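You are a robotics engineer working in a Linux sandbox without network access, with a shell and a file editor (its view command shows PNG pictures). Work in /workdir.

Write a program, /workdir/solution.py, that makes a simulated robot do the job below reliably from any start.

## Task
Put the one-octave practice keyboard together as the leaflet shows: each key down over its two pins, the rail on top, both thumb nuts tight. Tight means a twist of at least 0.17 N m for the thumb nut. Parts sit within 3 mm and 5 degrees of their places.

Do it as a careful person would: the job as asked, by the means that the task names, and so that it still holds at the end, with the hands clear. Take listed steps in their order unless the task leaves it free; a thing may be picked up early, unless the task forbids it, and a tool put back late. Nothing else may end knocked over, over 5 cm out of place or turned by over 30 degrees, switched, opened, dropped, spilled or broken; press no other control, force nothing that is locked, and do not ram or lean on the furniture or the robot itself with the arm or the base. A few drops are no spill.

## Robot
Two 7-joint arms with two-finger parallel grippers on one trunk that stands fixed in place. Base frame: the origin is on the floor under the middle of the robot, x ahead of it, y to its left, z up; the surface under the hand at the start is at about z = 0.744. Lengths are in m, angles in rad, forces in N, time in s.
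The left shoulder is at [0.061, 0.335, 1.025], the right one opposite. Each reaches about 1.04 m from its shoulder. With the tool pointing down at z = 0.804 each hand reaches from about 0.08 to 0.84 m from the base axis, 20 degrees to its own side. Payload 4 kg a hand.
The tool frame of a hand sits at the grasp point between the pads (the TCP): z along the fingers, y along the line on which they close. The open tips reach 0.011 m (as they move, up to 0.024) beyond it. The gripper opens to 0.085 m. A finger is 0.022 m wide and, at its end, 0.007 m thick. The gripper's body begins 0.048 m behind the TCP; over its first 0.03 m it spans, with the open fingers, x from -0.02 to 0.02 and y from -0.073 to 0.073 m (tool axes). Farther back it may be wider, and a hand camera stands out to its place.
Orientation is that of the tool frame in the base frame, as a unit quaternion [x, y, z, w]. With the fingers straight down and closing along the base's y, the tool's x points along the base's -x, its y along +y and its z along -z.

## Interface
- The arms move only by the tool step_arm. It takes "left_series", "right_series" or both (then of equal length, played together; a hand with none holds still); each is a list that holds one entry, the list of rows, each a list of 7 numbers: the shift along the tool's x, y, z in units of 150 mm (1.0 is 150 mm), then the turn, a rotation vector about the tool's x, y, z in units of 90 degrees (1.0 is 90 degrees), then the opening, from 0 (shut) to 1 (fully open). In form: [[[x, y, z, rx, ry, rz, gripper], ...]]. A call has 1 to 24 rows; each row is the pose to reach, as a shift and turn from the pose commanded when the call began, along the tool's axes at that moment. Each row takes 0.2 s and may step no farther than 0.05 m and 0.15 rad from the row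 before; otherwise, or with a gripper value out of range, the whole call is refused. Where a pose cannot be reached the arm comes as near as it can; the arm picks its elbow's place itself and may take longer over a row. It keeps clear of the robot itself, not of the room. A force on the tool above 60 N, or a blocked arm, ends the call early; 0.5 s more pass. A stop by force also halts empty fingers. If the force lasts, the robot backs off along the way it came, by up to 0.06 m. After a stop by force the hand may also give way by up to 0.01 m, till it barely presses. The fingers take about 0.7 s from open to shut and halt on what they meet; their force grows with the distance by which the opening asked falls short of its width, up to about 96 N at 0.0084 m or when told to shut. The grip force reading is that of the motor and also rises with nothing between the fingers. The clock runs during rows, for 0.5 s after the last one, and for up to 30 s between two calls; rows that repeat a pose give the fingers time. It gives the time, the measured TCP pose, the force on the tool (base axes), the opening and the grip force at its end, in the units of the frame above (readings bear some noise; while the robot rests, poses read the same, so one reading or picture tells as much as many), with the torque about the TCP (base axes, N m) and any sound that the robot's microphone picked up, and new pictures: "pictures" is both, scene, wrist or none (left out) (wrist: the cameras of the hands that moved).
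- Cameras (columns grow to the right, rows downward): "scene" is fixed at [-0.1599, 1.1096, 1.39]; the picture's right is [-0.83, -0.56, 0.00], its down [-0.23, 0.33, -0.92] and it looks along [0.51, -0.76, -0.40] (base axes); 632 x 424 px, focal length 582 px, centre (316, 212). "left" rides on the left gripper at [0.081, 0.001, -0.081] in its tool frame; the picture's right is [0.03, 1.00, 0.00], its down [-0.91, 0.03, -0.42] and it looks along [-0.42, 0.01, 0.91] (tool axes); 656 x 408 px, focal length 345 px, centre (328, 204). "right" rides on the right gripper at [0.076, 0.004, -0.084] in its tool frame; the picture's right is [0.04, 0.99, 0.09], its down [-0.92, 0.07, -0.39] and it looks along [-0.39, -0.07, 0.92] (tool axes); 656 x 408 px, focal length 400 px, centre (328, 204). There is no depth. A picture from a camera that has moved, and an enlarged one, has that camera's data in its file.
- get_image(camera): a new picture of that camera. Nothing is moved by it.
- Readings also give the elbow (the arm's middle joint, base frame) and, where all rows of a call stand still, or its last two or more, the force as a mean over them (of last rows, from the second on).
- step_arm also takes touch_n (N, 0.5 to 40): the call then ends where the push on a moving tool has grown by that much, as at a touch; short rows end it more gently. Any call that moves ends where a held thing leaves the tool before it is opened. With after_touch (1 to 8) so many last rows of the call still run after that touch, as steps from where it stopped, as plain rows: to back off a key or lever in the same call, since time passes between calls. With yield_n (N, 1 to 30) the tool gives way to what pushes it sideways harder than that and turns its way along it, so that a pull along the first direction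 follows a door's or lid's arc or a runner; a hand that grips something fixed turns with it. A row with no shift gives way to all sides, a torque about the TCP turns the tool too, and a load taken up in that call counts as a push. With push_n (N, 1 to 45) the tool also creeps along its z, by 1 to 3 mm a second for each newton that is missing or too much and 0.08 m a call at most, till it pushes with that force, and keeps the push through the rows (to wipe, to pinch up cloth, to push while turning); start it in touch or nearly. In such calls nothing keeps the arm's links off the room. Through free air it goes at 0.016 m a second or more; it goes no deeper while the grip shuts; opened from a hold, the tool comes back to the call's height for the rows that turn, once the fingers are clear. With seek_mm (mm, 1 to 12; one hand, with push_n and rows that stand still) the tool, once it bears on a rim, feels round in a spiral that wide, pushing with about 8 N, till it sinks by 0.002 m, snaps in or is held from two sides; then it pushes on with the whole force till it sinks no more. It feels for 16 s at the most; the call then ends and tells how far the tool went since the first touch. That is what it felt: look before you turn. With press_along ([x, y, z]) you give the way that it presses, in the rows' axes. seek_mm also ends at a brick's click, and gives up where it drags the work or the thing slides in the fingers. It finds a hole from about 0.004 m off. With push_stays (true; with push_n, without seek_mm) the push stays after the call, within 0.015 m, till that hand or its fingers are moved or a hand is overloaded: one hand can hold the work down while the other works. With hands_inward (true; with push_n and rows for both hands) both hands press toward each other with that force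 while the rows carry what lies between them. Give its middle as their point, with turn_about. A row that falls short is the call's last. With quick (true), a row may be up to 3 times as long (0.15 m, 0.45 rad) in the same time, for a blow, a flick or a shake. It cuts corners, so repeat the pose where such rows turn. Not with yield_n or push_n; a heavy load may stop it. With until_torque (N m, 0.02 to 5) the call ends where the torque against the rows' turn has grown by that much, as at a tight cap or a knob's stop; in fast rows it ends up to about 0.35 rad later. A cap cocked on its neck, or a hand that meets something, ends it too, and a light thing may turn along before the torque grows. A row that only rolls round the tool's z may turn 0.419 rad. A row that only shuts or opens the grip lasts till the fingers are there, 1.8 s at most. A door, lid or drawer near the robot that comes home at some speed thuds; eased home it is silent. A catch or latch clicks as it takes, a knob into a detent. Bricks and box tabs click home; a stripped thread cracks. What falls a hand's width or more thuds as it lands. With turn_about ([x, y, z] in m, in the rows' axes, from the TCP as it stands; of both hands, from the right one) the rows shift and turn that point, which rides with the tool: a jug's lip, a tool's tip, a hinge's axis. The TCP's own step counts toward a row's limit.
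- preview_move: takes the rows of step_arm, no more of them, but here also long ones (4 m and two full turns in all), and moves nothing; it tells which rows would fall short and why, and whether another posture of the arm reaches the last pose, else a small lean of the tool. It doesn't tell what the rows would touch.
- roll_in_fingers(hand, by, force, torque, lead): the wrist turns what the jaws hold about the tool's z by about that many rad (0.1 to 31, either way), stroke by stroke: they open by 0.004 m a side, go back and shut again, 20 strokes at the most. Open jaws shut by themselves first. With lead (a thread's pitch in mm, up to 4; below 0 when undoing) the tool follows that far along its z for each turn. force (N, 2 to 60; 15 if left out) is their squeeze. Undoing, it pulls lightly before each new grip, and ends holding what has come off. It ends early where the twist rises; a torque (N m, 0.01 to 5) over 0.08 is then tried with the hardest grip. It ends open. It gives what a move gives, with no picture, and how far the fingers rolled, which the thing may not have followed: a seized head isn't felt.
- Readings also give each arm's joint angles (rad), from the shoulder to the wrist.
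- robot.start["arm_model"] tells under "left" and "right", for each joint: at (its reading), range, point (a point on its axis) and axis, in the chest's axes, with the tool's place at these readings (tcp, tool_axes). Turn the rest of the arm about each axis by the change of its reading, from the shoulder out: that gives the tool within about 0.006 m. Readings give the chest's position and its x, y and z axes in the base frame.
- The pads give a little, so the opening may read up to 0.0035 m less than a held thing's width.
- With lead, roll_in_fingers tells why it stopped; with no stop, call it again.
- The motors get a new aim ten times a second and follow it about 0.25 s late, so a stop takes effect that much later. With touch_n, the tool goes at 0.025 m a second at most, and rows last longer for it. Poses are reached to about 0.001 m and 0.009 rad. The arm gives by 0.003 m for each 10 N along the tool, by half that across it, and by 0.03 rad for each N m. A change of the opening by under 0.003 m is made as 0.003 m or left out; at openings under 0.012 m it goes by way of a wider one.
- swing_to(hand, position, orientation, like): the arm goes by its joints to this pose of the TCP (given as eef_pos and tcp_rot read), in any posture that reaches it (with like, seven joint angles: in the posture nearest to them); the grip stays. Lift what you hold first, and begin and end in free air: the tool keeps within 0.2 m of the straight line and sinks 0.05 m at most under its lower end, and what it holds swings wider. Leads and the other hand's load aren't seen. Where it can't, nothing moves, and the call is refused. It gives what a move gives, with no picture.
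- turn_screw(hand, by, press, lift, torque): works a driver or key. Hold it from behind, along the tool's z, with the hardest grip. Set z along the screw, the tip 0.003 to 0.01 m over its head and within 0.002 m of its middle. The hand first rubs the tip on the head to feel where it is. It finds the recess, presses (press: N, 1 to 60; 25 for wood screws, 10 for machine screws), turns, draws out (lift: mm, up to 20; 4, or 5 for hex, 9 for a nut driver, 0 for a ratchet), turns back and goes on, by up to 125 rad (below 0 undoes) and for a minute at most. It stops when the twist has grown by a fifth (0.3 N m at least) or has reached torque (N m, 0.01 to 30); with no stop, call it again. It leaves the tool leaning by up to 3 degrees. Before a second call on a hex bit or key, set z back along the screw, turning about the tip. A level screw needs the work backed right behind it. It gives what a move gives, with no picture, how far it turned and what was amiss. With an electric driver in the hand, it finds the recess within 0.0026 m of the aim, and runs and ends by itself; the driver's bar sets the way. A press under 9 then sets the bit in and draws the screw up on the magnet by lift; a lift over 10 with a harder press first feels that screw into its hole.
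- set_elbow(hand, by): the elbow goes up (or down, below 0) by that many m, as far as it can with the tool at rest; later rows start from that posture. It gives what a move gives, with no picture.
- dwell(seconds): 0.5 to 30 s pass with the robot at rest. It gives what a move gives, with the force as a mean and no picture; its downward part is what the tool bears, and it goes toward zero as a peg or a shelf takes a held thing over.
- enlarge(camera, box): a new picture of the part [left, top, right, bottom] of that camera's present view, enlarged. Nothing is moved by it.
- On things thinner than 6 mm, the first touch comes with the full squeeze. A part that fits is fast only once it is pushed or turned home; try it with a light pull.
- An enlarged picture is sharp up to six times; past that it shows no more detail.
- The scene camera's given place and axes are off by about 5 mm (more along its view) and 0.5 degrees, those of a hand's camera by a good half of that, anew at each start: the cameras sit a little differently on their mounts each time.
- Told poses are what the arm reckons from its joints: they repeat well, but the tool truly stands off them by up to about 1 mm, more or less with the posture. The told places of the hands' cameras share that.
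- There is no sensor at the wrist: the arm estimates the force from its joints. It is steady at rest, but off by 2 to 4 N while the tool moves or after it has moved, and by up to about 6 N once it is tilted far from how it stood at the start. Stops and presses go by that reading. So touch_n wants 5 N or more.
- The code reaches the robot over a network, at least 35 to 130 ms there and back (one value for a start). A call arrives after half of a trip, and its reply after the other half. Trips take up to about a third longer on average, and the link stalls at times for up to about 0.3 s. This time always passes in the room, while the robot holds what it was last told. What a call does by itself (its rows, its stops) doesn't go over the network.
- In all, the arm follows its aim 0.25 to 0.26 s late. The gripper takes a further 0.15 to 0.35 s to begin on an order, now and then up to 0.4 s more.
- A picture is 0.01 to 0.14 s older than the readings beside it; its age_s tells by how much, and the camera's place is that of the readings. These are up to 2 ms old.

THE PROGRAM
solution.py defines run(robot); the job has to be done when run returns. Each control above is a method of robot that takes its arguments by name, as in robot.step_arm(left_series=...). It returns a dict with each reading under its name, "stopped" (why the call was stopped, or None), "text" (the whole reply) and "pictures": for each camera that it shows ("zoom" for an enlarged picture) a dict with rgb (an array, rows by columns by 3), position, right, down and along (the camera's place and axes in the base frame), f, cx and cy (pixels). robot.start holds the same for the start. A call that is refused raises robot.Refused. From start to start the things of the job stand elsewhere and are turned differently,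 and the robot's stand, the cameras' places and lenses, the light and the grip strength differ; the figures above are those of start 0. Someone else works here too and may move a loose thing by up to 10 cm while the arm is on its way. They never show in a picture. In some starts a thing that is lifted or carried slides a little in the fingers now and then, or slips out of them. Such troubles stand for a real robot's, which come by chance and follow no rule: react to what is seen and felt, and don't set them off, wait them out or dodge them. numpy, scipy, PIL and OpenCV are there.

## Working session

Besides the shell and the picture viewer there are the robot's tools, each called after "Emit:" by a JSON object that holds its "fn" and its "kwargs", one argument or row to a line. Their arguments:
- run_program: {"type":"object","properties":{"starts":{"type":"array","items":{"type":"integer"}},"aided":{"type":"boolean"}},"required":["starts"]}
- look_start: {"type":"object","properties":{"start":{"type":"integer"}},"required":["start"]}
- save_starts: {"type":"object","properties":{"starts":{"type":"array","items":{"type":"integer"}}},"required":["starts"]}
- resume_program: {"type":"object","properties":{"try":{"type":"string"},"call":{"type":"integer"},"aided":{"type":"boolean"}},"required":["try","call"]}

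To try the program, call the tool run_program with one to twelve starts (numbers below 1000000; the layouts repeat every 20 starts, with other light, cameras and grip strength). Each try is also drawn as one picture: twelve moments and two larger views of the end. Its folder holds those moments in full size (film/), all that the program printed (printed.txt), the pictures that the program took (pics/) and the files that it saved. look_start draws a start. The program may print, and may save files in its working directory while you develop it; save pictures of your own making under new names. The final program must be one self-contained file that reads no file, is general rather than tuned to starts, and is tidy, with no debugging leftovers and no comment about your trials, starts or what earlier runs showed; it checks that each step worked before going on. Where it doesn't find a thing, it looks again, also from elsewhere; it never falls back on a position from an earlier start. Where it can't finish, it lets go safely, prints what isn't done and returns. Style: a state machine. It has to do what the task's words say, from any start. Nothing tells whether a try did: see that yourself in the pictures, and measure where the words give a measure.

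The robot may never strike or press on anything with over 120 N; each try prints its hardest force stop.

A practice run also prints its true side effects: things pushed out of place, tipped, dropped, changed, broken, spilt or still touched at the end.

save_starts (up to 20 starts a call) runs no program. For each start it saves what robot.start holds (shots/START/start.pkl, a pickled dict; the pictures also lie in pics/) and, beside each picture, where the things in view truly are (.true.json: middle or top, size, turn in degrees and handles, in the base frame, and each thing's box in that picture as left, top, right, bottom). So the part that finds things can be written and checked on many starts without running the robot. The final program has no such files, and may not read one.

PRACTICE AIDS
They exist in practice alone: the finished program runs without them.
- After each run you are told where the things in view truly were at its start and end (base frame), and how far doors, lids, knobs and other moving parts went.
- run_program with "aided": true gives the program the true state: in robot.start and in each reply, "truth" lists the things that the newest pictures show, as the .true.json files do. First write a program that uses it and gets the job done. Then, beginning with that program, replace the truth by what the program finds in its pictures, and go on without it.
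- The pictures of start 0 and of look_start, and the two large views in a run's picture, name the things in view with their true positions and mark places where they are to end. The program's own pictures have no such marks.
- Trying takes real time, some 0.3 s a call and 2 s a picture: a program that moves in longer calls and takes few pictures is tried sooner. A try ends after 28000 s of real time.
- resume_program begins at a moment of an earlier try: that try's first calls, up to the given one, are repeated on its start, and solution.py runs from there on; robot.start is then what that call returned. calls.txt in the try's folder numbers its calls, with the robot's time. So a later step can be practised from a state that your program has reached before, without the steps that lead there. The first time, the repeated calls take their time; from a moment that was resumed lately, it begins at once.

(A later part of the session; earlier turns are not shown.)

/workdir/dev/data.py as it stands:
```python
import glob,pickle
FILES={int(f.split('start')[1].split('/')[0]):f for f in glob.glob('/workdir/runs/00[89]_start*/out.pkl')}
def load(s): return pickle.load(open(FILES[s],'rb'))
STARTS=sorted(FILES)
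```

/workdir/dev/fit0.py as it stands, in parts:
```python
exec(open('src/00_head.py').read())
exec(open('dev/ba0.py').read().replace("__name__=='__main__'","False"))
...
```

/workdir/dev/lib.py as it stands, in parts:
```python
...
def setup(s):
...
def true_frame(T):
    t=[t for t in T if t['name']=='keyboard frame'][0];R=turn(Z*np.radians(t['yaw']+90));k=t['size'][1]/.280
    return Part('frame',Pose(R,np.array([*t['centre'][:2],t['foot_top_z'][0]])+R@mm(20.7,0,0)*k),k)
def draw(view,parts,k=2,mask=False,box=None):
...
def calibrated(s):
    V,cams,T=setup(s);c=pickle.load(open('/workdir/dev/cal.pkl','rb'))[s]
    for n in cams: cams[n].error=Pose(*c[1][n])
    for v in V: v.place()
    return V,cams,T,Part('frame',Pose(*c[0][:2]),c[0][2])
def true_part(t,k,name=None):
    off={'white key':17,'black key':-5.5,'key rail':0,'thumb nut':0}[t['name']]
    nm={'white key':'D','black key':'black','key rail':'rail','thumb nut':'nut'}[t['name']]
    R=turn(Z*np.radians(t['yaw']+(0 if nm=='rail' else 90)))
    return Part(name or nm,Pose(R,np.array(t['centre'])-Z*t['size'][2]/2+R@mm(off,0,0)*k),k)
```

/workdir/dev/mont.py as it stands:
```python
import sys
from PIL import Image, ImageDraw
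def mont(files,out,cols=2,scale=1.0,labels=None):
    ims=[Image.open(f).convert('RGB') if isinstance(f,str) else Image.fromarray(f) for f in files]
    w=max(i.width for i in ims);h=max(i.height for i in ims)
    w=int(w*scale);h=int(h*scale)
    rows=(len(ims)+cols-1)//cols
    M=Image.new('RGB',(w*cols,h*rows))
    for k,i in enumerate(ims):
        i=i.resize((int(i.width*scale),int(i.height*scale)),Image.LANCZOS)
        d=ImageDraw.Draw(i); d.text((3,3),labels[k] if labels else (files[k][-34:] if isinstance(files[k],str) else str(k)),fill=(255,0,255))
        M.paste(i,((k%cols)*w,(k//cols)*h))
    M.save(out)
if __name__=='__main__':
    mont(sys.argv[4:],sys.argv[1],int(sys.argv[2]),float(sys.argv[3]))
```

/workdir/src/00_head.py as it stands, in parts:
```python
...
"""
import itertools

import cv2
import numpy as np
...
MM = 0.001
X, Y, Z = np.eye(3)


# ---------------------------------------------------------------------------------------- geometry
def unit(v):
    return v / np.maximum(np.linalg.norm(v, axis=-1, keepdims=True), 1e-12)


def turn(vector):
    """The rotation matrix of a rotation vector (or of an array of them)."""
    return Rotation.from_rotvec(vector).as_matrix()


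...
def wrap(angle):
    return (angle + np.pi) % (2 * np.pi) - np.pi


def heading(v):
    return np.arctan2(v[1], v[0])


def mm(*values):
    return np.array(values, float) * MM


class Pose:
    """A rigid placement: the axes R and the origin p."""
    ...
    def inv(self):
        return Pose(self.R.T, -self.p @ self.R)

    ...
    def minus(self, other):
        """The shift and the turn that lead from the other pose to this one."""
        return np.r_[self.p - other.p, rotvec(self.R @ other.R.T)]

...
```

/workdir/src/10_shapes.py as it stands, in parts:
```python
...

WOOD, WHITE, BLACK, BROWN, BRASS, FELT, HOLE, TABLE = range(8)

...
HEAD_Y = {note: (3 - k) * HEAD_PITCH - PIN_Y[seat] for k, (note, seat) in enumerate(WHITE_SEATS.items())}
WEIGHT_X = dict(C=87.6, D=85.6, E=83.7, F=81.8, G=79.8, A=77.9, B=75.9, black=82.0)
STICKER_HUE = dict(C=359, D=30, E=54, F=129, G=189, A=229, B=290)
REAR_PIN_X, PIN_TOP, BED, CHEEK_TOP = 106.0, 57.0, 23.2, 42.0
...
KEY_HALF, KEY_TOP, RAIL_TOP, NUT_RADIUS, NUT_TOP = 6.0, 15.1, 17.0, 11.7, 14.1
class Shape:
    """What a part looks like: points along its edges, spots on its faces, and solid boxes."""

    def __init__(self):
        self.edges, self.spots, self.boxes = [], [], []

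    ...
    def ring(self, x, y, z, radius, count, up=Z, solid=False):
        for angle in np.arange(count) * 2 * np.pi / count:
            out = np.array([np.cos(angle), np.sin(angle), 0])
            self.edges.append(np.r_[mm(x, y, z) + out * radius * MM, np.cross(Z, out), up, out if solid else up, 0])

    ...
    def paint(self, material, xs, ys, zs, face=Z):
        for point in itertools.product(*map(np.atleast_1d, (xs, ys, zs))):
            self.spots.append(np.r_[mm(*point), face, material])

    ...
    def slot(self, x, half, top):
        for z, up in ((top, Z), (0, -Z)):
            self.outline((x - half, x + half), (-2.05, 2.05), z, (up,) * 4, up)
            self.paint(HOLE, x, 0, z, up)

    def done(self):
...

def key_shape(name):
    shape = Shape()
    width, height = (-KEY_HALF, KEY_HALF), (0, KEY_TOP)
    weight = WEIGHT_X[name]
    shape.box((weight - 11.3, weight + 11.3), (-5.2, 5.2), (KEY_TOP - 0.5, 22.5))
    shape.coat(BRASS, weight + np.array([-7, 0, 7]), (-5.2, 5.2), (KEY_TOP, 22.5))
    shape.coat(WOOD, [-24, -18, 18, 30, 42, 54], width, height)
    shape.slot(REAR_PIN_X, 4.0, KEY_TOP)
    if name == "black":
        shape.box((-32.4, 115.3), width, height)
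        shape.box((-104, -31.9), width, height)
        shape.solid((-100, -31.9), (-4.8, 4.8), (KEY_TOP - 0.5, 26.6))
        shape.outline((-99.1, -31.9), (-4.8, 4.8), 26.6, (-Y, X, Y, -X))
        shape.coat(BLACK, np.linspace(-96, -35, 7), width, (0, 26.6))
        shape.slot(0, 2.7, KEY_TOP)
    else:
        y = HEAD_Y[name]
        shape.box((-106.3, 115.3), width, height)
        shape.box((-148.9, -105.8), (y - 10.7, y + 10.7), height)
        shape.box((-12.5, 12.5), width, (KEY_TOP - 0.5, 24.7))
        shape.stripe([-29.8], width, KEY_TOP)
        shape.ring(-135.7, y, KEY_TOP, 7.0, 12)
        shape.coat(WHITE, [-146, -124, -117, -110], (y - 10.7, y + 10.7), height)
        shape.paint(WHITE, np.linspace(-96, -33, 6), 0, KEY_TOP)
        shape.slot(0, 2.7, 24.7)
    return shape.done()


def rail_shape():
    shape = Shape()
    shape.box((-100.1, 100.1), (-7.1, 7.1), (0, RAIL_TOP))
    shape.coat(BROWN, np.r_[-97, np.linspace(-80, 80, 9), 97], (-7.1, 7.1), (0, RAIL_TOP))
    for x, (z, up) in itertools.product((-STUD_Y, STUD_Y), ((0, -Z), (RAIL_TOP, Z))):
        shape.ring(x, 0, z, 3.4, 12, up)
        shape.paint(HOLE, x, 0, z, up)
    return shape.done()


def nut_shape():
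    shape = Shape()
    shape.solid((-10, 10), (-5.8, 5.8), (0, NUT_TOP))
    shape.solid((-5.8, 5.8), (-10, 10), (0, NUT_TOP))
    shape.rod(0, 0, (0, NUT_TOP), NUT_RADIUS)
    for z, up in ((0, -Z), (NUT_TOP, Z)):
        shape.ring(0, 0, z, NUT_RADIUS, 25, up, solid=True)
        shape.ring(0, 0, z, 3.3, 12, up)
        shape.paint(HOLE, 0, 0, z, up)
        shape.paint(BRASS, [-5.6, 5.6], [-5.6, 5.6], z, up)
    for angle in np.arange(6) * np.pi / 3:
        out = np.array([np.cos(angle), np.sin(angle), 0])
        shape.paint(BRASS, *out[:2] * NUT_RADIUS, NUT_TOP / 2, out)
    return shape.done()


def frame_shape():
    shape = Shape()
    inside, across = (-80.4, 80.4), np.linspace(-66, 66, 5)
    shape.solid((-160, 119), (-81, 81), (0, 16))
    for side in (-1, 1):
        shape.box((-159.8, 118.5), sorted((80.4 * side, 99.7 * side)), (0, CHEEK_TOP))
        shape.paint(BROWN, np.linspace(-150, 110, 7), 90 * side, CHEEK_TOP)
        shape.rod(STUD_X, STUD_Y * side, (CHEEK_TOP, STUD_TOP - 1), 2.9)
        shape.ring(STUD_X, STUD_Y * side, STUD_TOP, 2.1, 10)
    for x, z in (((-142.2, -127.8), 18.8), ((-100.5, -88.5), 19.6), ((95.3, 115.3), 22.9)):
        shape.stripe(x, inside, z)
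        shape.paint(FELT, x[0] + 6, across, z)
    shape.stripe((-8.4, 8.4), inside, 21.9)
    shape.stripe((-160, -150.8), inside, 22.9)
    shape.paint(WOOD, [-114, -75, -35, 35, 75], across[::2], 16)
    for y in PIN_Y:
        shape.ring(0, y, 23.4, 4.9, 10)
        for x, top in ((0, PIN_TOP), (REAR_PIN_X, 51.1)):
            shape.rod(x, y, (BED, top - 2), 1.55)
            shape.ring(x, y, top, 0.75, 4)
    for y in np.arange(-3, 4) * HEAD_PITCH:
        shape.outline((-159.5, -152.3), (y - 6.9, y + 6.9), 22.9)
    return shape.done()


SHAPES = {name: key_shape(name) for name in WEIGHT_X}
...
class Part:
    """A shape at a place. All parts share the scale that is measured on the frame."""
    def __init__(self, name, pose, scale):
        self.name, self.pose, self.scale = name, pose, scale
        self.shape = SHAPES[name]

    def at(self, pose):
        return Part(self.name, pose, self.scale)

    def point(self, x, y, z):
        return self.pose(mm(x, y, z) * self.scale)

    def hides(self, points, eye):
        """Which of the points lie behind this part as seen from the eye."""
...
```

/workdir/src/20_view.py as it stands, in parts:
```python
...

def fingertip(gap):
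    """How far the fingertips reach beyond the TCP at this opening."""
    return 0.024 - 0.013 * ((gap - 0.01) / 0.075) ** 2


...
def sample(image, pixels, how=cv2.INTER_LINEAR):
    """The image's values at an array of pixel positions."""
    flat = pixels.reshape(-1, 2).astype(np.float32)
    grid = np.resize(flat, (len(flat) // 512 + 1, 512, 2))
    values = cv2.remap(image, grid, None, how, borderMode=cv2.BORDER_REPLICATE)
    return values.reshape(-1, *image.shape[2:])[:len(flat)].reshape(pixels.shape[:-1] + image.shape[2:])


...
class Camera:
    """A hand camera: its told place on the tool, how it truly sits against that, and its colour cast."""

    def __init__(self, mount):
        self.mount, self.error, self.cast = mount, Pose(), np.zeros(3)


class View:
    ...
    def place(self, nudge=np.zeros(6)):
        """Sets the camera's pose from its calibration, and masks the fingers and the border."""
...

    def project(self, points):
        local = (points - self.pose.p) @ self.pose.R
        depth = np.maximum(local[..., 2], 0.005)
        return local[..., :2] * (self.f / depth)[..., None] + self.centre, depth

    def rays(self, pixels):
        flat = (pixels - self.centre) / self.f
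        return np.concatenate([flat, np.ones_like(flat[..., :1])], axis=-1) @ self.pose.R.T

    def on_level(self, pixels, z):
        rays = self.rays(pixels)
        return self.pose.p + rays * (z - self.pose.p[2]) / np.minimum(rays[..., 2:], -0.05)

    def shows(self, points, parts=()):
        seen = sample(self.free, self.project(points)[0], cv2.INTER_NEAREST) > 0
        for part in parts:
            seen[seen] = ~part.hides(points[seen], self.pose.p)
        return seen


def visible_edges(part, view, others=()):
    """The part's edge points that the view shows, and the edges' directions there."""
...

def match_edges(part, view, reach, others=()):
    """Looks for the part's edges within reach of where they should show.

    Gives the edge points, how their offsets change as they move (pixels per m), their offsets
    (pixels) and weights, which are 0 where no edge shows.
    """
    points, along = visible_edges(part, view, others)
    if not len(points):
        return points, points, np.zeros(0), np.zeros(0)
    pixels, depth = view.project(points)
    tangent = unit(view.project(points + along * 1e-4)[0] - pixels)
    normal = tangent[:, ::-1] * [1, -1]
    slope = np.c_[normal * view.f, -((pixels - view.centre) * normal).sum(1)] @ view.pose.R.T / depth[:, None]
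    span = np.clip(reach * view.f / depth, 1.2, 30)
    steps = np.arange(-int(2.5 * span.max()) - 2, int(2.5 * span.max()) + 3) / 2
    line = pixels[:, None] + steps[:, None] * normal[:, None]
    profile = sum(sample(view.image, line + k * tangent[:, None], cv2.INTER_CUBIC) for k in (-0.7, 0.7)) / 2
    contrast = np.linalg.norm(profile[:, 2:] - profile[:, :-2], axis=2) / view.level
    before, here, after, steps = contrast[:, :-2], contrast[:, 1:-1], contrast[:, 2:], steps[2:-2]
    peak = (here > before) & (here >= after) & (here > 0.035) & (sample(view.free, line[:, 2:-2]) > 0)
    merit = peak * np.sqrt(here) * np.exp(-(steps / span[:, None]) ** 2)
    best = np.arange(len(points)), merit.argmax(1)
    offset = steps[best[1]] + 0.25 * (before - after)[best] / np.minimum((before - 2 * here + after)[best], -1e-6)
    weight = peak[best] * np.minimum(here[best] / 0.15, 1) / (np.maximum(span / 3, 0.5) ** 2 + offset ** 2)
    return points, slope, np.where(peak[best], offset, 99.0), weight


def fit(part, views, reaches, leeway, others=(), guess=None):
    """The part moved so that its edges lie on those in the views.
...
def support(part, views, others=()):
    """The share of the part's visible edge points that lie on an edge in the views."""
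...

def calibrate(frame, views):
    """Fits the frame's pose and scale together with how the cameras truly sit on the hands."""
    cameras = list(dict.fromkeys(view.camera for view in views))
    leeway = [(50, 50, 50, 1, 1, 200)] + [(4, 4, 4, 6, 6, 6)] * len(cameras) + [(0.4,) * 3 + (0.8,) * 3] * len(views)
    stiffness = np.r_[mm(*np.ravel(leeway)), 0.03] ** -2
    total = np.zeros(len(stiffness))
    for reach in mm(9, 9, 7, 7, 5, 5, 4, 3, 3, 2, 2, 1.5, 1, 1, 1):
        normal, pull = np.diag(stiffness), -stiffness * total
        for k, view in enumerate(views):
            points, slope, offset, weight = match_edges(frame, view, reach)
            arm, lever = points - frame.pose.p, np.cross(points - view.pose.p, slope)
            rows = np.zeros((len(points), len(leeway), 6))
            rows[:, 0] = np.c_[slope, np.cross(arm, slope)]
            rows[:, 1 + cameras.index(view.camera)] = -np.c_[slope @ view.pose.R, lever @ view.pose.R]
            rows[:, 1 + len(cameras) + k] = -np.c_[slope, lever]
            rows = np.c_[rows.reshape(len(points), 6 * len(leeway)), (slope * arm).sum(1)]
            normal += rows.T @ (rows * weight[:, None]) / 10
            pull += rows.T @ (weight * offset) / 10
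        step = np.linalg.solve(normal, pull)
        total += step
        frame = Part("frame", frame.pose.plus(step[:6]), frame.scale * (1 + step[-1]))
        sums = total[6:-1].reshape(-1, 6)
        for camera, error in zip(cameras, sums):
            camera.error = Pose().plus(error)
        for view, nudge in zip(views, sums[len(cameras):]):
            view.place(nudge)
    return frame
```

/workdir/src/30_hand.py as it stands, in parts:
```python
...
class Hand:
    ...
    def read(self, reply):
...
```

View /workdir/pics/a.png

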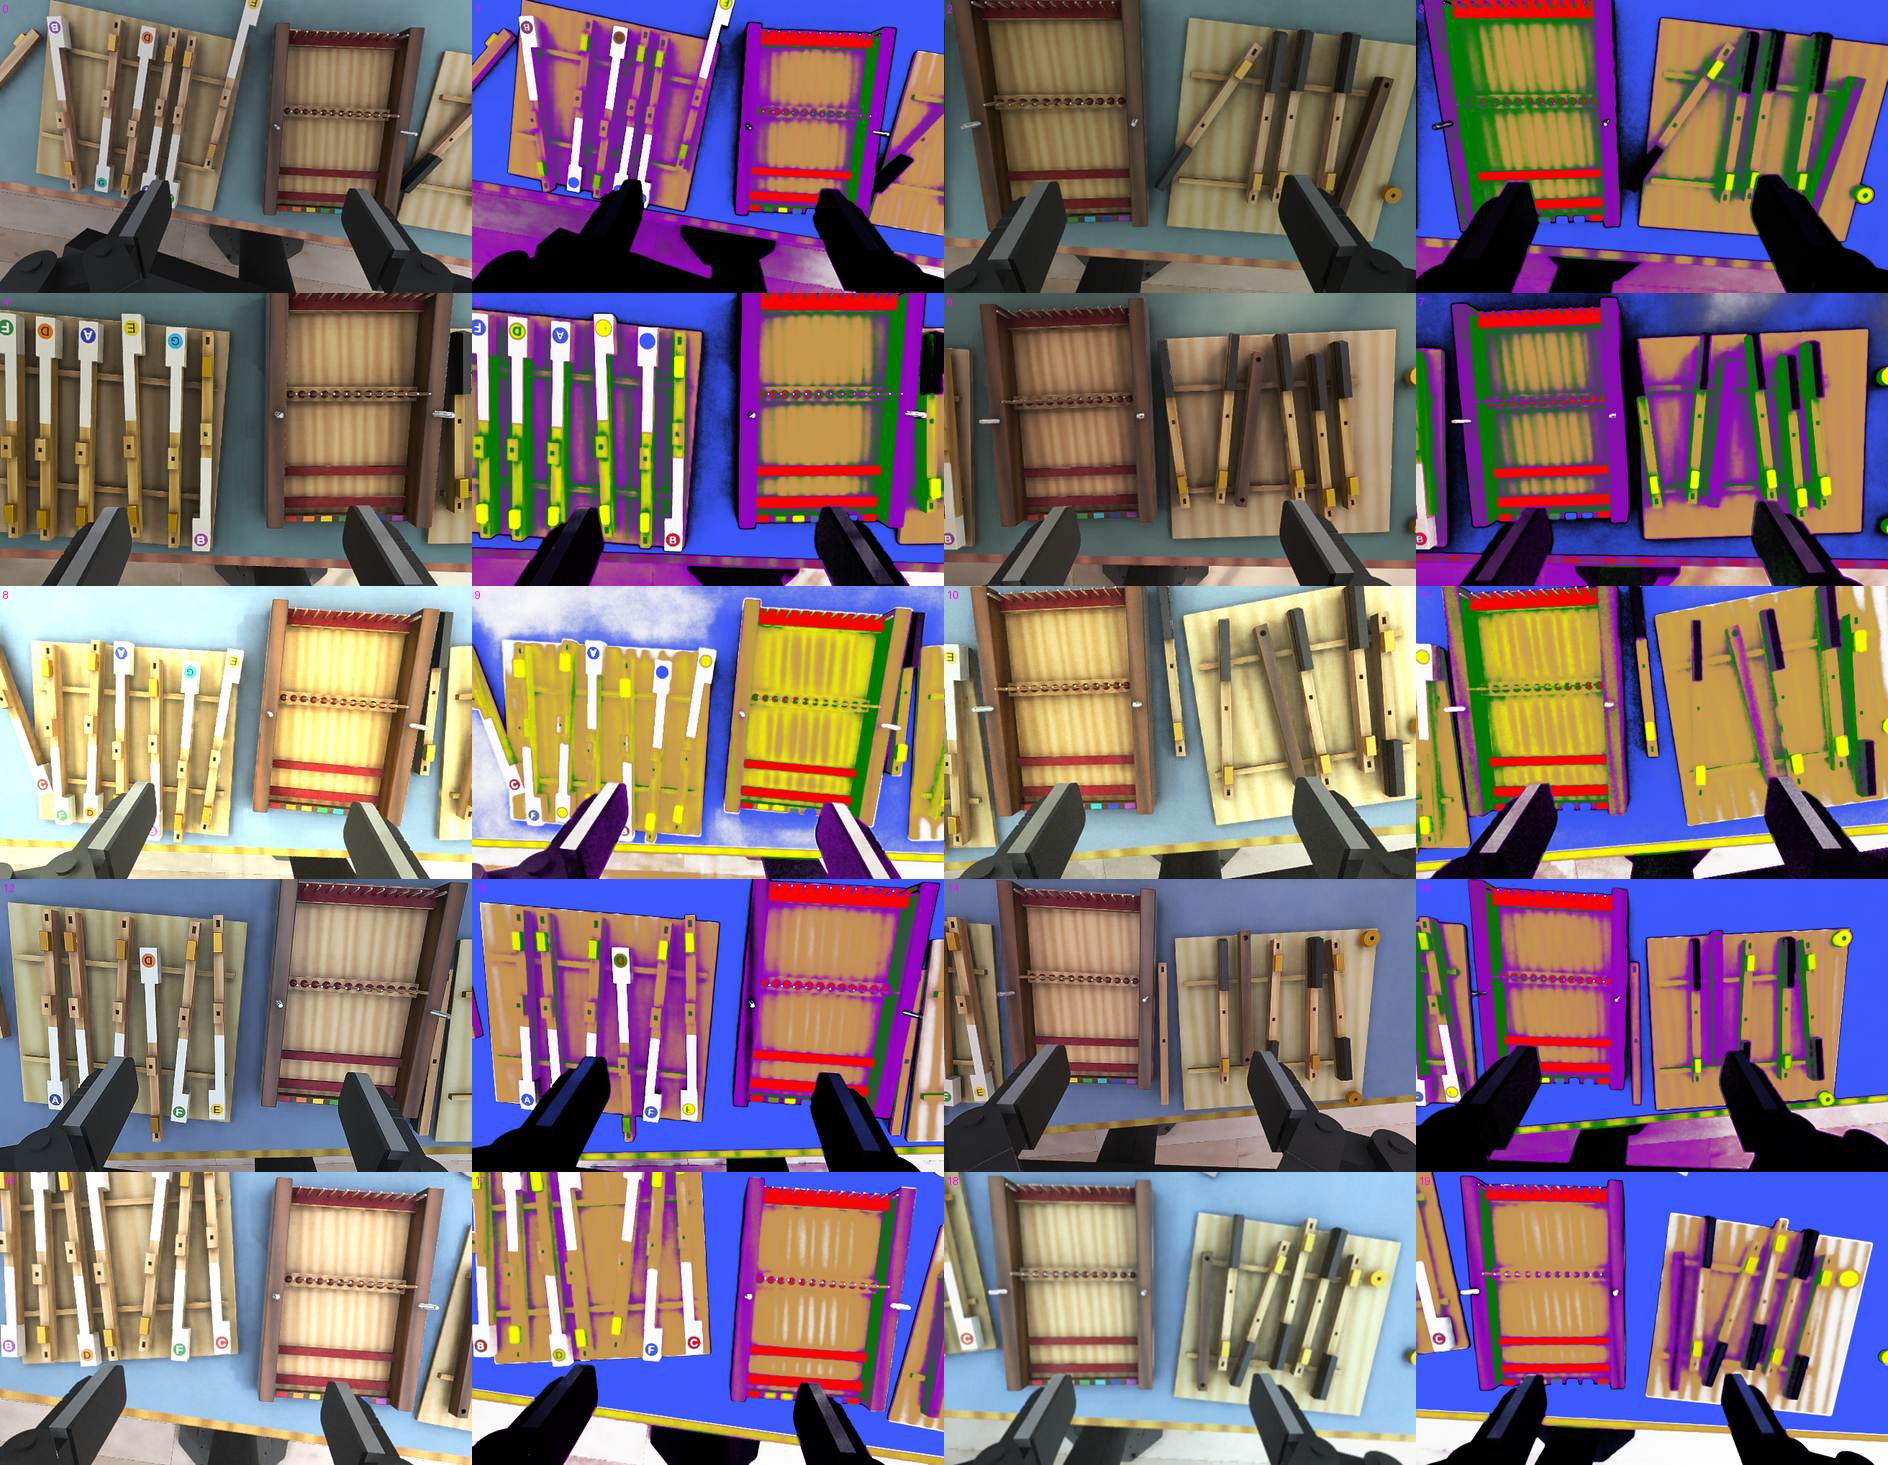

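```bash
cd /workdir && python - <<'EOF'
s=open('src/10_shapes.py').read()
s=s.replace("WOOD, WHITE, BLACK, BROWN, BRASS, FELT, HOLE, TABLE = range(8)","WOOD, WHITE, BLACK, BROWN, BRASS, FELT, SHADE, TABLE = range(8)")
s=s.replace("            self.paint(HOLE, x, 0, z, up)\n","").replace("        shape.paint(HOLE, x, 0, z, up)\n","").replace("        shape.paint(HOLE, 0, 0, z, up)\n","")
s=s.replace('''    def __init__(self):
        self.edges, self.spots, self.boxes = [], [], []''','''    def __init__(self, telltale):
        self.telltale, self.edges, self.spots, self.boxes = telltale, [], [], []''')
s=s.replace('''def key_shape(name):
    shape = Shape()''','''def key_shape(name):
    shape = Shape(BLACK if name == "black" else WHITE)''')
s=s.replace('''def rail_shape():
    shape = Shape()''','''def rail_shape():
    shape = Shape(BROWN)''')
s=s.replace('''def nut_shape():
    shape = Shape()''','''def nut_shape():
    shape = Shape(BRASS)''')
s=s.replace('''def frame_shape():
    shape = Shape()''','''def frame_shape():
    shape = Shape(FELT)''')
open('src/10_shapes.py','w').write(s)

s=open('src/20_view.py').read()
s=s.replace('''def fingertip(gap):''','''# For each material the mean and the spread of log(red / green), log(blue / green) and log(brightness).
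LOOKS = np.float32([[0.16, -0.30, 0.05, 0.07, 0.12, 0.20], [0.00, -0.01, 0.33, 0.05, 0.05, 0.18],
                    [-0.02, 0.03, -0.90, 0.06, 0.07, 0.40], [0.20, -0.11, -0.48, 0.08, 0.09, 0.22],
                    [0.18, -0.98, 0.14, 0.09, 0.27, 0.22], [0.75, 0.07, -0.70, 0.17, 0.13, 0.28],
                    [0.27, -0.50, -0.90, 0.11, 0.20, 0.40], [-0.25, 0.18, -0.20, 0.13, 0.12, 0.30]])


def fingertip(gap):''')
s=s.replace('''its told place on the tool, how it truly sits against that, and its colour cast."""''','''its told place on the tool, and how it truly sits against that."""''')
s=s.replace("self.mount, self.error, self.cast = mount, Pose(), np.zeros(3)","self.mount, self.error = mount, Pose()")
s=s.replace('''    def project(self, points):''','''    @cached_property
    def materials(self):
        """For each material, a map of how well the pixels agree with it, from -1 to 1."""
        red, green, blue = np.log((self.image + 12) / np.float32(self.level + 12)).transpose(2, 0, 1)
        colour = np.array([red - green, blue - green, (red + green) / 2])
        odds = np.array([(1 + (((colour - look[:3]) / look[3:]) ** 2).sum(0) / 8) ** -5.5 / look[3:].prod() ** 0.6
                         for look in LOOKS[:, :, None, None]])
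        return 2 * (odds / odds.sum(0)) ** 0.35 - 1

    @cached_property
    def grain(self):
        """Edge strength and direction at each pixel, as a complex number with twice the edge's angle."""
        slope = cv2.Sobel(self.image, -1, 1, 0) + 1j * cv2.Sobel(self.image, -1, 0, 1)
        return -(slope ** 2).sum(2) / ((np.abs(slope) ** 2).sum(2) + np.float32(0.5 * self.level) ** 2)

    def project(self, points):''')
s=s.replace('''def calibrate(frame, views):''','''def likeness(part, view, R, p, others=()):
    """How well colours and edges in the view agree with the part at each of many poses like its own."""
    spots, face, material = np.split(part.shape.spots, [3, 6], axis=1)
    spots, face = part.pose(spots * part.scale), face @ part.pose.R.T
    lit = ((unit(view.pose.p - spots) * face).sum(1) > 0.3) & (face[:, 2] > 0.5) & view.shows(spots, [part, *others])
    edges, along = visible_edges(part, view, others)
    axes = np.float32(view.pose.R.T @ R).reshape(-1, 3)
    points = np.float32(part.pose.inv()(np.r_[spots[lit], edges]))
    local = (axes @ points.T).reshape(len(R), 3, -1) + np.float32(view.pose.inv()(p))[:, :, None]
    flat = local[:, :2] / np.maximum(local[:, 2:], 0.005)
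    height, width = view.free.shape
    column, row = (np.clip(flat[:, k] * view.f + float(view.centre[k] + 0.5), 0, size - 1).astype(int)
                   for k, size in enumerate((width, height)))
    index, count = row * width + column, lit.sum()
    free = view.free.take(index)
    colours = view.materials.take(index[:, :count] + material[lit, 0].astype(int) * height * width)
    way = (axes @ np.float32(along @ part.pose.R).T).reshape(len(R), 3, -1)
    way = way[:, :2] - way[:, 2:] * flat[:, :, count:]
    way = (way[:, 0] - 1j * way[:, 1]) ** 2
    lines = (view.grain.take(index[:, count:]) * way).real / (np.abs(way) + 1e-9)
    return ((colours * free[:, :count]).sum(1) / (count + 4)
            + 2 * (lines * free[:, count:]).sum(1) / (len(edges) + 20)) / 3


def search(part, views, spread, others=(), rounds=6):
    """The best of random poses near the part's, drawn ever closer (mm and mrad, along its own axes)."""
    spread, merit = mm(*spread), 0.0
    for _ in range(rounds):
        steps = RANDOM.normal(size=(200, 6)) * spread * (RANDOM.random((200, 6)) < 0.7)
        steps[0] = 0
        R, p = part.pose.R @ turn(steps[:, 3:]), part.pose(steps[:, :3])
        merits = sum(likeness(part, view, R, p, others) for view in views)
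        best = merits.argmax()
        part, merit, spread = part.at(Pose(R[best], p[best])), merits[best], spread * 0.7
    return part, merit


def calibrate(frame, views):''')
s=s.replace('''    total = np.zeros(len(stiffness))
    for reach in mm(9, 9, 7, 7, 5, 5, 4, 3, 3, 2, 2, 1.5, 1, 1, 1):''','''    total = np.zeros(len(stiffness))
    sums = total[6:-1].reshape(-1, 6)
    for view, seen, nudge in zip(views, sightings, sums[len(cameras):]):
        nudge[:] = (frame.pose @ seen.pose.inv() @ view.pose).minus(view.told)
        view.place(nudge)
    for reach in mm(1.5, 2, 2, 1.5, 1, 1, 1):''')
s=s.replace('''        sums = total[6:-1].reshape(-1, 6)
        for camera''','''        for camera''')
s=s.replace('''def calibrate(frame, views):
    """Fits the frame's pose and scale together with how the cameras truly sit on the hands."""
''','''def calibrate(views, sightings):
    """Fits the frame's pose and scale together with how the cameras truly sit on the hands.

    The sightings are the frame as each view shows it by itself.
    """
    frame = sightings[0].at(Pose(turn(Z * heading(sightings[0].pose.R[:, 0])), sightings[0].pose.p))
''')
open('src/20_view.py','w').write(s)
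s=open('src/00_head.py').read()
s=s.replace("import itertools\n","import itertools\nfrom functools import cached_property\n").replace("X, Y, Z = np.eye(3)\n","X, Y, Z = np.eye(3)\nRANDOM = np.random.default_rng(0)\n")
open('src/00_head.py','w').write(s)
EOF
cat > src/25_find.py <<'EOF'
# ----------------------------------------------------------------------------------- finding parts

def guesses(name, scale, view, roll, heights, count, wanted=1.0):
    """Random poses that put the part's telltale material on such pixels, with their likeness."""
    shape = SHAPES[name]
    odds = np.maximum(view.materials[shape.telltale], 0) ** 2 * view.free * wanted
    odds = cv2.erode(odds, np.ones((3, 3))).ravel().astype(float) + 1e-9
    rows, columns = np.divmod(RANDOM.choice(len(odds), count, p=odds / odds.sum()), view.free.shape[1])
    grain = ndimage.uniform_filter(view.grain, 19)[rows, columns] ** 0.5
    pixels, z = np.c_[columns, rows], RANDOM.uniform(*heights, (count, 1))
    anchors = view.on_level(pixels, z)
    way = view.on_level(pixels + np.c_[grain.real, grain.imag], z) - anchors
    yaw = heading(way.T) + RANDOM.normal(0, 0.03, count) + np.pi * (RANDOM.integers(0, 2, count) + (name == "frame") / 2)
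    lying = turn(X * roll)
    spots = shape.spots[(shape.spots[:, 6] == shape.telltale) & (shape.spots[:, 3:6] @ lying[2] > 0.7), :3]
    R = turn(yaw[:, None] * Z) @ lying
    p = anchors - np.einsum("nij,nj->ni", R, RANDOM.choice(spots, count) * scale)
    model = Part(name, Pose(turn(Z * heading(view.pose.R[:, 0])) @ lying, view.on_level(view.centre, z.mean())), scale)
    return R, p, likeness(model, view, R, p)


def sight_frame(frame, view):
    """The frame as this view alone shows it, near where it is expected."""
    frame, _ = search(frame, [view], (8, 8, 12, 10, 10, 25), rounds=8)
    return fit(frame, [view], (3, 3, 2, 2, 1.5, 1, 1), (20, 20, 20, 20, 20, 50))


def find_frame(view, table):
    R, p, merits = guesses("frame", 1.0, view, 0, (table, table + 0.045), 3000)
    found = [sight_frame(Part("frame", Pose(R[k], p[k]), 1.0), view) for k in np.argsort(-merits)[:3]]
    return max(found, key=lambda frame: support(frame, [view]))


EOF
cat > dev/t_cal.py <<'EOF'
exec(open('dev/lib.py').read())
out={}
for s in STARTS:
    V,cams,T=setup(s);f0=true_frame(T);t=time.time()
    cv=[v for v in V if v.tag in('find','cal')]
    g=find_frame(cv[0],0.74);t1=time.time()-t
    S=[sight_frame(g,v) for v in cv];su=np.array([support(a,[v]) for a,v in zip(S,cv)])
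    f=calibrate([v for v,k in zip(cv,su) if k>.55],[v for v,k in zip(S,su) if k>.55])
    print(s,(g.pose.minus(f0.pose)*1000).round(),(f.pose.minus(f0.pose)*1000).round(1),round(f.scale/f0.scale,4),su,min([support(f,[v]) for v in cv]).round(2),round(t1,1),round(time.time()-t,1))
    out[s]=((f.pose.R,f.pose.p,f.scale),{n:(c.error.R,c.error.p) for n,c in cams.items()})
pickle.dump(out,open('dev/cal.pkl','wb'))
EOF
python dev/t_cal.py
```

```text
0 [ 2. -1. -3.  0. -3.  4.] [ 0.3 -0.6 -0.2 -0.4 -0.7  3. ] 1.0022 [0.73 0.76 0.76 0.66 0.86 0.8  0.81 0.79] 0.66 0.6 1.6
1 [-2.  2.  3.  1. -5.  1.] [-0.2  0.6 -0.4  0.6 -0.7  6. ] 1.0039 [0.86 0.79 0.84 0.83 0.88 0.79 0.79 0.76] 0.76 0.4 1.5
2 [ 5.  2.  3. 10. -1. -1.] [-0.6  0.4  0.1  1.  -0.3 -0.1] 1.0042 [0.9  0.83 0.85 0.82 0.92 0.79 0.8  0.79] 0.78 0.5 1.6
3 [ 1. -0. -8.  1. -7. -1.] [ 0.2 -0.5 -0.  -0.1 -1.   4.2] 1.0006 [0.84 0.79 0.8  0.77 0.85 0.8  0.78 0.77] 0.78 0.4 1.4
4 [ 0.  0. -6.  8. -7.  3.] [ 0.  -0.2  0.1  0.3 -0.8  3.7] 1.0029 [0.88 0.79 0.83 0.76 0.87 0.79 0.84 0.83] 0.76 0.6 1.7
5 [ -0.   3. -16. -14.   0.  -3.] [ 0.2  0.   0.7 -0.  -1.   1.3] 0.9979 [0.86 0.8  0.82 0.77 0.84 0.76 0.81 0.76] 0.76 0.6 1.7
6 [ -1.  -1. -10.  -2.  -9.  -8.] [ 0.4  0.5  1.1  0.5 -1.4 -5.5] 0.9998 [0.88 0.8  0.84 0.81 0.82 0.78 0.82 0.71] 0.72 0.5 1.6
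7 [ 0. -0. -2. -3. -9. -1.] [ 0.6 -0.4  0.2 -0.2 -1.4  2.3] 1.0021 [0.89 0.73 0.74 0.66 0.91 0.78 0.81 0.79] 0.65 0.5 1.5
8 [ 5.  7. 11.  9. -6. -3.] [-0.1  0.4  0.1  0.5 -0.9 -2.7] 1.0008 [0.84 0.79 0.8  0.76 0.82 0.78 0.76 0.7 ] 0.69 0.4 1.4
9 [-0. -0.  2.  9. -4.  4.] [ 0.7 -0.   0.3  1.  -1.7  3.2] 1.0004 [0.81 0.8  0.84 0.79 0.74 0.73 0.68 0.66] 0.66 0.5 1.5
10 [-2. -3.  3. -6. -1.  4.] [ 0.4 -0.3  0.4  0.4 -1.4  4.2] 0.9972 [0.88 0.83 0.87 0.8  0.86 0.81 0.82 0.77] 0.78 0.4 1.4
11 [ 0.  5. 11.  7. -1. -3.] [ 0.   0.7  0.2  0.8 -1.  -4.7] 0.999 [0.87 0.82 0.84 0.78 0.88 0.83 0.8  0.83] 0.79 0.5 1.5
12 [ -1.  -2. -13.   2.  -1.  -7.] [ 0.  -0.5 -0.2  0.8 -0.7 -5.2] 1.0032 [0.91 0.8  0.82 0.82 0.87 0.81 0.82 0.75] 0.76 0.3 1.3
13 [-5. -2. 14.  1. -3.  4.] [-1.1 -0.8  1.4 -0.5 -0.8  0.2] 1.0009 [0.82 0.78 0.82 0.81 0.81 0.81 0.82 0.79] 0.78 0.4 1.4
14 [-1.  4.  1.  6. -3.  3.] [ 0.2  0.2 -0.1  0.4 -1.6  4.6] 1.0029 [0.86 0.75 0.76 0.65 0.91 0.72 0.73 0.66] 0.65 0.3 1.4
15 [-5. -2.  8.  2. -1.  6.] [-0.5  0.2  1.2 -0.6 -1.8  6.7] 0.9999 [0.79 0.79 0.8  0.78 0.84 0.82 0.83 0.85] 0.77 0.5 1.5
16 [ 1.  2. 12.  6. -8.  7.] [ 0.4  0.   1.5  0.5 -1.6  6.7] 1.0001 [0.88 0.79 0.83 0.79 0.88 0.83 0.83 0.78] 0.77 0.4 1.5
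17 [ 3. -0. 19. -0. -4. 10.] [ 0.1  0.3  0.8  0.1 -0.5  5.2] 1.0046 [0.91 0.81 0.88 0.84 0.89 0.74 0.78 0.54] 0.32 0.5 1.5
18 [-2. -0. 18.  0. -5.  4.] [-0.3  0.1  0.6 -0.5 -1.5 -0.6] 1.0028 [0.92 0.76 0.84 0.77 0.91 0.77 0.83 0.82] 0.77 0.3 1.3
19 [-1.  1.  7.  7. -1. -7.] [-0.3 -0.6  1.8  0.1 -1.2 -4.7] 0.9965 [0.85 0.81 0.85 0.8  0.8  0.8  0.79 0.76] 0.76 0.5 1.5
40 [-2. -4. -4.  8. -3. -4.] [ 0.3 -0.8  0.1 -0.4 -0.6 -0.8] 1.0005 [0.87 0.82 0.86 0.83 0.88 0.79 0.83 0.88] 0.82 0.3 1.3
42 [ 1. -3.  6. -1. -7.  4.] [ 0.3 -0.  -0.5  0.5 -0.3  1. ] 1.0026 [0.91 0.82 0.86 0.78 0.87 0.81 0.83 0.78] 0.78 0.4 1.4
```

```bash
cd /workdir && python - <<'EOF'
s=open('src/25_find.py').read()
a=s.index('def guesses');b=s.index('def sight_frame')
s=s[:a]+'''def guesses(name, scale, view, roll, heights, count, wanted=True):
    """Random poses that put the part's telltale material on pixels of it, and their likeness."""
    shape = SHAPES[name]
    odds = np.maximum(view.materials[shape.telltale], 0) ** 2 * view.free * wanted
    odds = cv2.erode(odds, np.ones((3, 3))).ravel().astype(float) + 1e-9
    rows, columns = np.divmod(RANDOM.choice(len(odds), count, p=odds / odds.sum()), view.free.shape[1])
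    grain = ndimage.uniform_filter(view.grain, 19)[rows, columns] ** 0.5
    pixels, z = np.c_[columns, rows], RANDOM.uniform(*heights, (count, 1))
    anchors = view.on_level(pixels, z)
    way = view.on_level(pixels + np.c_[grain.real, grain.imag], z) - anchors
    half_turns = RANDOM.integers(0, 2, count) + (0.5 if name == "frame" else 0)
    lying = turn(X * roll)
    R = turn(np.outer(heading(way.T) + RANDOM.normal(0, 0.03, count) + np.pi * half_turns, Z)) @ lying
    spots = shape.spots[(shape.spots[:, 6] == shape.telltale) & (shape.spots[:, 3:6] @ lying[2] > 0.7), :3]
    p = anchors - np.einsum("nij,nj->ni", R, RANDOM.choice(spots, count) * scale)
    model = Part(name, Pose(turn(Z * heading(view.pose.R[:, 0])) @ lying, view.on_level(view.centre, z.mean())), scale)
    return R, p, likeness(model, view, R, p)


'''+s[b:]+'''def sticker_note(key, views, others=()):
    """The note that the colour of a white key's sticker stands for, or None where no view shows it."""
    y = HEAD_Y[key.name]
    patch = np.array([key.point(STICKER_X + dx, y + dy, KEY_TOP) for dx in range(-4, 5) for dy in range(-4, 5)])
    plain = key.point(-115, y, KEY_TOP)
    tints = []
    for view in views:
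        if unit(view.pose.p - plain) @ key.pose.R[:, 2] > 0.35 and view.shows(np.r_[patch, [plain]], others).all():
            tint = sample(view.image, view.project(patch)[0]) / sample(view.image + 1, view.project(plain)[0])
            tints.append(tint[np.argsort(np.ptp(tint, axis=1))[-25:]].mean(0))
    if not tints:
        return None
    hue, saturation, _ = colorsys.rgb_to_hsv(*np.median(tints, axis=0))
    note = min(STICKER_HUE, key=lambda note: abs(wrap(np.radians(STICKER_HUE[note] - 360 * hue))))
    return note if saturation > 0.2 else None


def settle(part, views, others):
    """The part fitted closely from a rough pose, with its note if it is a white key, and the fit's quality."""
    spread = (4, 4, 4, 100, 100, 200) if part.name == "nut" else (8, 3, 3, 150, 30, 20)
    leeway = (6, 6, 6, 200, 200, 200)
    part, _ = search(part, views, spread, others, rounds=4)
    if part.name in STICKER_HUE:
        note = sticker_note(part, views, others)
        keys = [Part(name, part.pose, part.scale) for name in note or STICKER_HUE]
        part = max(keys, key=lambda key: search(key, views, np.divide(spread, 2), others, rounds=2)[1])
    part, _ = search(part, views, np.divide(spread, 2), others, rounds=4)
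    part = fit(part, views, (2, 1.5, 1, 1), leeway, others)
    return part, quality(part, views, others)


def quality(part, views, others):
    """How surely the views show the part at its place, from 0 to 1: its edges and each of its colours."""
    agreement = {}
    for view in views:
        spots, materials = visible_spots(part, view, others)
        columns, rows = np.rint(view.project(spots)[0]).astype(int).T
        for material, value in zip(materials, view.materials[materials, rows, columns]):
            agreement.setdefault(material, []).append((value + 1) / 2)
    if part.shape.telltale not in agreement:
        return 0.0
    return support(part, views, others) * np.prod([min(1, 0.2 + 1.3 * np.mean(v)) for v in agreement.values()])


def open_ground(view, frame, material):
    """The pixels where a loose part of that material may show: near the frame, and in no wide patch of it."""
    width = int(0.042 * view.f / (view.pose.p[2] - frame.pose.p[2]))
    wide = cv2.morphologyEx(np.uint8(view.materials[material] > 0.3), cv2.MORPH_OPEN, np.ones((width, width)))
    return cv2.dilate(wide, np.ones((5, 5))) == 0


def find_parts(name, frame, views, others, most):
    """Up to so many loose parts of this kind, the surest first; any white key stands for all of them."""
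    table, shape = frame.pose.p[2], SHAPES[name]
    rolls = np.array((0, 1) if name in ("rail", "nut") else (0, 1, -1, 2)) * np.pi / 2
    middle = shape.spots[shape.spots[:, 6] == shape.telltale, :3].mean(0) * frame.scale
    pool = []
    for view in views:
        wanted = open_ground(view, frame, shape.telltale)
        for roll in rolls:
            R, p, merits = guesses(name, frame.scale, view, roll, (table + 0.012, table + 0.05), 4000, wanted)
            centres = R @ middle + p
            while merits.max() > 0.3:
                k = merits.argmax()
                pool.append((merits[k], Part(name, Pose(R[k], p[k]), frame.scale), view))
                pixels = view.project(centres)[0]
                merits[np.linalg.norm(pixels - pixels[k], axis=1) < 14] = 0
    found, failures = [], 0
    for merit, part, view in sorted(pool, key=lambda entry: -entry[0]):
        ray = view.rays(view.project(part.pose(middle))[0])
        ground = view.on_level(view.project(part.pose(middle))[0], table)
        sure = [thing for thing, value in found if value > SURE]
        if len(sure) >= most or len(found) >= most + 12:
            break
        if any(thing.hides(ground[None], view.pose.p)[0] for thing in sure + others[1:]):
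            continue
        p = part.pose.p + np.outer(np.arange(0.005, 0.062, 0.002) + table - part.pose(middle)[2], ray / ray[2])
        R = np.repeat(part.pose.R[None], len(p), axis=0)
        best = sum(likeness(part, view, R, p, others) for view in views).argmax()
        found.append(settle(part.at(Pose(R[best], p[best])), views, others))
        found[-1][0].merit = merit
    parts = []
    for part, value in sorted(found, key=lambda entry: -entry[1]):
        if value > 0.25 and not any(part.overlaps(thing) for thing in parts + others):
            part.value = value
            parts.append(part)
    return parts


'''
open('src/25_find.py','w').write(s.replace('def guesses','SURE = 0.62\n\n\ndef guesses',1))
s=open('src/20_view.py').read()
s=s.replace('''    spots, face, material = np.split(part.shape.spots, [3, 6], axis=1)
    spots, face = part.pose(spots * part.scale), face @ part.pose.R.T
    lit = ((unit(view.pose.p - spots) * face).sum(1) > 0.3) & (face[:, 2] > 0.5) & view.shows(spots, [part, *others])
''','''    spots, materials = visible_spots(part, view, others)
''').replace("np.r_[spots[lit], edges]","np.r_[spots, edges]").replace("column, lit.sum()","column, len(spots)").replace("material[lit, 0].astype(int) * height","materials * height")
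s=s.replace('''def match_edges(''','''def visible_spots(part, view, others=()):
    """The spots on the part's upper faces that the view shows, and their materials."""
    spots, face, material = np.split(part.shape.spots, [3, 6], axis=1)
    spots, face = part.pose(spots * part.scale), face @ part.pose.R.T
    seen = ((unit(view.pose.p - spots) * face).sum(1) > 0.3) & (face[:, 2] > 0.5) & view.shows(spots, [part, *others])
    return spots[seen], material[seen, 0].astype(int)


def match_edges(''')
open('src/20_view.py','w').write(s)
s=open('src/10_shapes.py').read()
s=s.replace("shape.ring(-135.7,","shape.ring(STICKER_X,").replace("STICKER_HUE =","STICKER_X = -135.7\nSTICKER_HUE =")
s=s.rstrip()+'''

    def depth(self, points):
        """How deep the points lie inside this part; outside, it is minus their distance."""
        local = self.pose.inv()(points)[..., None, :] / self.scale
        out = np.maximum(self.shape.boxes[:, 0] - local, local - self.shape.boxes[:, 1])
        return -(np.linalg.norm(np.maximum(out, 0), axis=-1) + np.minimum(out.max(-1), 0)).min(-1) * self.scale

    def overlaps(self, other):
        low, high = self.shape.boxes.transpose(1, 0, 2)
        core = (low + high) / 2 + np.linspace(-0.45, 0.45, 9)[:, None, None] * (high - low) * X
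        return np.mean(other.depth(self.pose(core * self.scale)) > -1.5 * MM) > 0.1


'''
open('src/10_shapes.py','w').write(s)
s=open('src/00_head.py').read()
s=s.replace("import itertools\n","import colorsys\nimport itertools\n")
open('src/00_head.py','w').write(s)
EOF
cat > dev/t_find.py <<'EOF'
exec(open('dev/lib.py').read())
def centre(p):
    b=p.shape.boxes;return p.pose((b[:,0].min(0)+b[:,1].max(0))/2*p.scale)
def one(s):
    V,cams,T,f=calibrated(s);txt='%d:'%s;allp=[]
    for name,tn,hand,most in(('D','white key','left',7),('black','black key','right',5),('rail','key rail','right',1),('nut','thumb nut','right',2)):
        W=[v for v in V if v.hand==hand and v.tag in('survey','extra')];t=time.time()
        P=find_parts(name,f,W,[f]+allp,most);txt+='\n   %.1fs '%(time.time()-t)
        tt=[t for t in T if t['name']==tn];used=set()
        for p in P:
            d=[np.linalg.norm(centre(p)-t['centre']) for t in tt];k=int(np.argmin(d));tilt=np.degrees(np.arccos(p.pose.R[2,2]))
            ok=d[k]<.004 and abs(tilt-tt[k]['tilt'])<8
            if ok:used.add(k);allp.append(p)
            txt+=' %s %.2f/%.2f'%(p.name[:2],p.value,p.merit)+('' if ok else '(FALSE %.0f t%.0f)'%(d[k]*1000,tilt))+(' t%.0f'%tilt if ok and tilt>6 else '')
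        for k,t in enumerate(tt):
            if k not in used: txt+=' MISS %s t%d'%(t['centre'],t['tilt'])
        if len(sys.argv)==2: mont([draw(v,P,1.4) for v in W],'pics/f_%s.png'%name,2)
    return txt
from multiprocessing import Pool
with Pool(2) as p:
    for t in p.imap(one,[int(a) for a in sys.argv[1:]] or STARTS):print(t,flush=True)
EOF
python dev/t_find.py 0 1 2 5 6 12
```

```text
0:
   2.1s  C 0.90/0.51 F 0.85/0.54 G 0.80/0.47 B 0.78/0.37 A 0.76/0.49 D 0.74/0.49 E 0.71/0.50
   1.4s  bl 0.82/0.52 bl 0.80/0.52 t6 bl 0.79/0.51 bl 0.77/0.51 t12 bl 0.77/0.58
   0.3s  ra 0.86/0.55
   0.1s  MISS [0.582, -0.433, 0.751] t0 MISS [0.436, -0.473, 0.751] t0
1:
   1.4s  F 0.86/0.55 E 0.85/0.54 G 0.84/0.59 A 0.84/0.62 C 0.84/0.49 B 0.83/0.47 D 0.83/0.60
   1.4s  bl 0.84/0.61 bl 0.83/0.63 bl 0.79/0.44 t7 bl 0.74/0.63(FALSE 10 t175) bl 0.65/0.60(FALSE 8 t178) MISS [0.547, -0.131, 0.775] t0 MISS [0.549, -0.221, 0.775] t0
   0.3s  ra 0.89/0.51
   0.6s  nu 0.77/0.54 t6 nu 0.56/0.34(FALSE 297 t81) nu 0.51/0.30(FALSE 211 t93) MISS [0.584, -0.401, 0.753] t0
2:
   1.3s  C 0.90/0.50 G 0.89/0.51 E 0.88/0.53 A 0.86/0.52 B 0.85/0.47 D 0.84/0.50 F 0.82/0.53
   2.0s  bl 0.78/0.53 bl 0.77/0.70 bl 0.75/0.56 bl 0.68/0.62(FALSE 10 t179) bl 0.45/0.34(FALSE 4 t173) bl 0.26/0.30(FALSE 191 t153) MISS [0.465, -0.099, 0.754] t108 MISS [0.517, -0.313, 0.775] t0
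   0.4s  ra 0.82/0.64
   0.3s  nu 0.81/0.51 nu 0.68/0.51
5:
   1.3s  C 0.87/0.53 F 0.85/0.50 B 0.84/0.52 D 0.84/0.53 G 0.82/0.52 A 0.82/0.50 E 0.81/0.46
   1.3s  bl 0.88/0.54 bl 0.85/0.59 bl 0.82/0.60 bl 0.76/0.49 t88 bl 0.70/0.59(FALSE 10 t175) MISS [0.546, -0.098, 0.764] t0
   0.3s  ra 0.89/0.58
   0.4s  nu 0.78/0.30 nu 0.40/0.41(FALSE 210 t96) MISS [0.677, -0.315, 0.743] t0
6:
   1.6s  E 0.88/0.53 A 0.88/0.57 B 0.87/0.43 F 0.83/0.42 D 0.83/0.41 C 0.83/0.49 D 0.65/0.50(FALSE 9 t178) MISS [0.356, 0.503, 0.763] t0
   1.6s  bl 0.82/0.50 bl 0.80/0.46 bl 0.80/0.58 bl 0.76/0.52 bl 0.70/0.57(FALSE 12 t176) MISS [0.517, -0.173, 0.764] t0
   0.3s  MISS [0.528, -0.266, 0.759] t0
   0.2s  nu 0.48/0.33(FALSE 186 t97) MISS [0.693, -0.217, 0.743] t0 MISS [0.568, -0.338, 0.747] t90
12:
   1.6s  A 0.85/0.55 E 0.83/0.45 D 0.82/0.58 C 0.82/0.50 t88 B 0.79/0.43 A 0.72/0.60(FALSE 9 t180) E 0.67/0.50(FALSE 9 t176) MISS [0.436, 0.323, 0.77] t0 MISS [0.425, 0.431, 0.77] t0
   1.5s  bl 0.85/0.65 bl 0.84/0.64 bl 0.83/0.50 bl 0.80/0.56 bl 0.65/0.56(FALSE 10 t170) MISS [0.572, -0.126, 0.771] t0
   0.3s  ra 0.88/0.52
   0.3s  nu 0.76/0.54 nu 0.47/0.42(FALSE 193 t80) MISS [0.687, -0.332, 0.75] t0
```

```bash
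cd /workdir && cat > dev/t_x.py <<'EOF'
exec(open('dev/lib.py').read())
ims=[]
for s in (0,6,12,5):
    V,cams,T,f=calibrated(s)
    v=[v for v in V if v.hand=='right' and v.tag=='survey'][1]
    ims.append(v.rgb)
    for m in (BRASS,BROWN):
        g=np.uint8((v.materials[m]+1)*127);ims.append(np.dstack([g,g*open_ground(v,f,m),g]))
    for t in T:
        if t['name']=='thumb nut':
            p=true_part(t,f.scale);c=sample(v.image,v.project(p.point(5,5,14))[0]);r,g,b=np.log((c+12)/(v.level+12))
            print(s,c,np.array([r-g,b-g,(r+g)/2]),likeness(p,v,p.pose.R[None],p.pose.p[None]))
mont(ims,'pics/a.png',3,.9)
EOF
python dev/t_x.py
```

```text
0 [141.24 185.88 244.34] [-0.26  0.26 -0.19] [0.]
0 [197.89 192.42  67.33] [ 0.03 -0.95 -0.02] [0.58]
6 [223.79 211.7  168.55] [ 0.05 -0.21  0.08] [0.]
6 [213.85 179.58  58.01] [ 0.16 -1.01 -0.02] [0.27]
12 [173.4  133.79  43.86] [ 0.24 -0.96  0.19] [0.4]
12 [178.77 141.61  47.24] [ 0.22 -0.95  0.23] [0.58]
5 [177.24 145.14  55.24] [ 0.19 -0.85  0.1 ] [0.57]
5 [177.14 146.1   54.24] [ 0.18 -0.87  0.1 ] [0.56]
```

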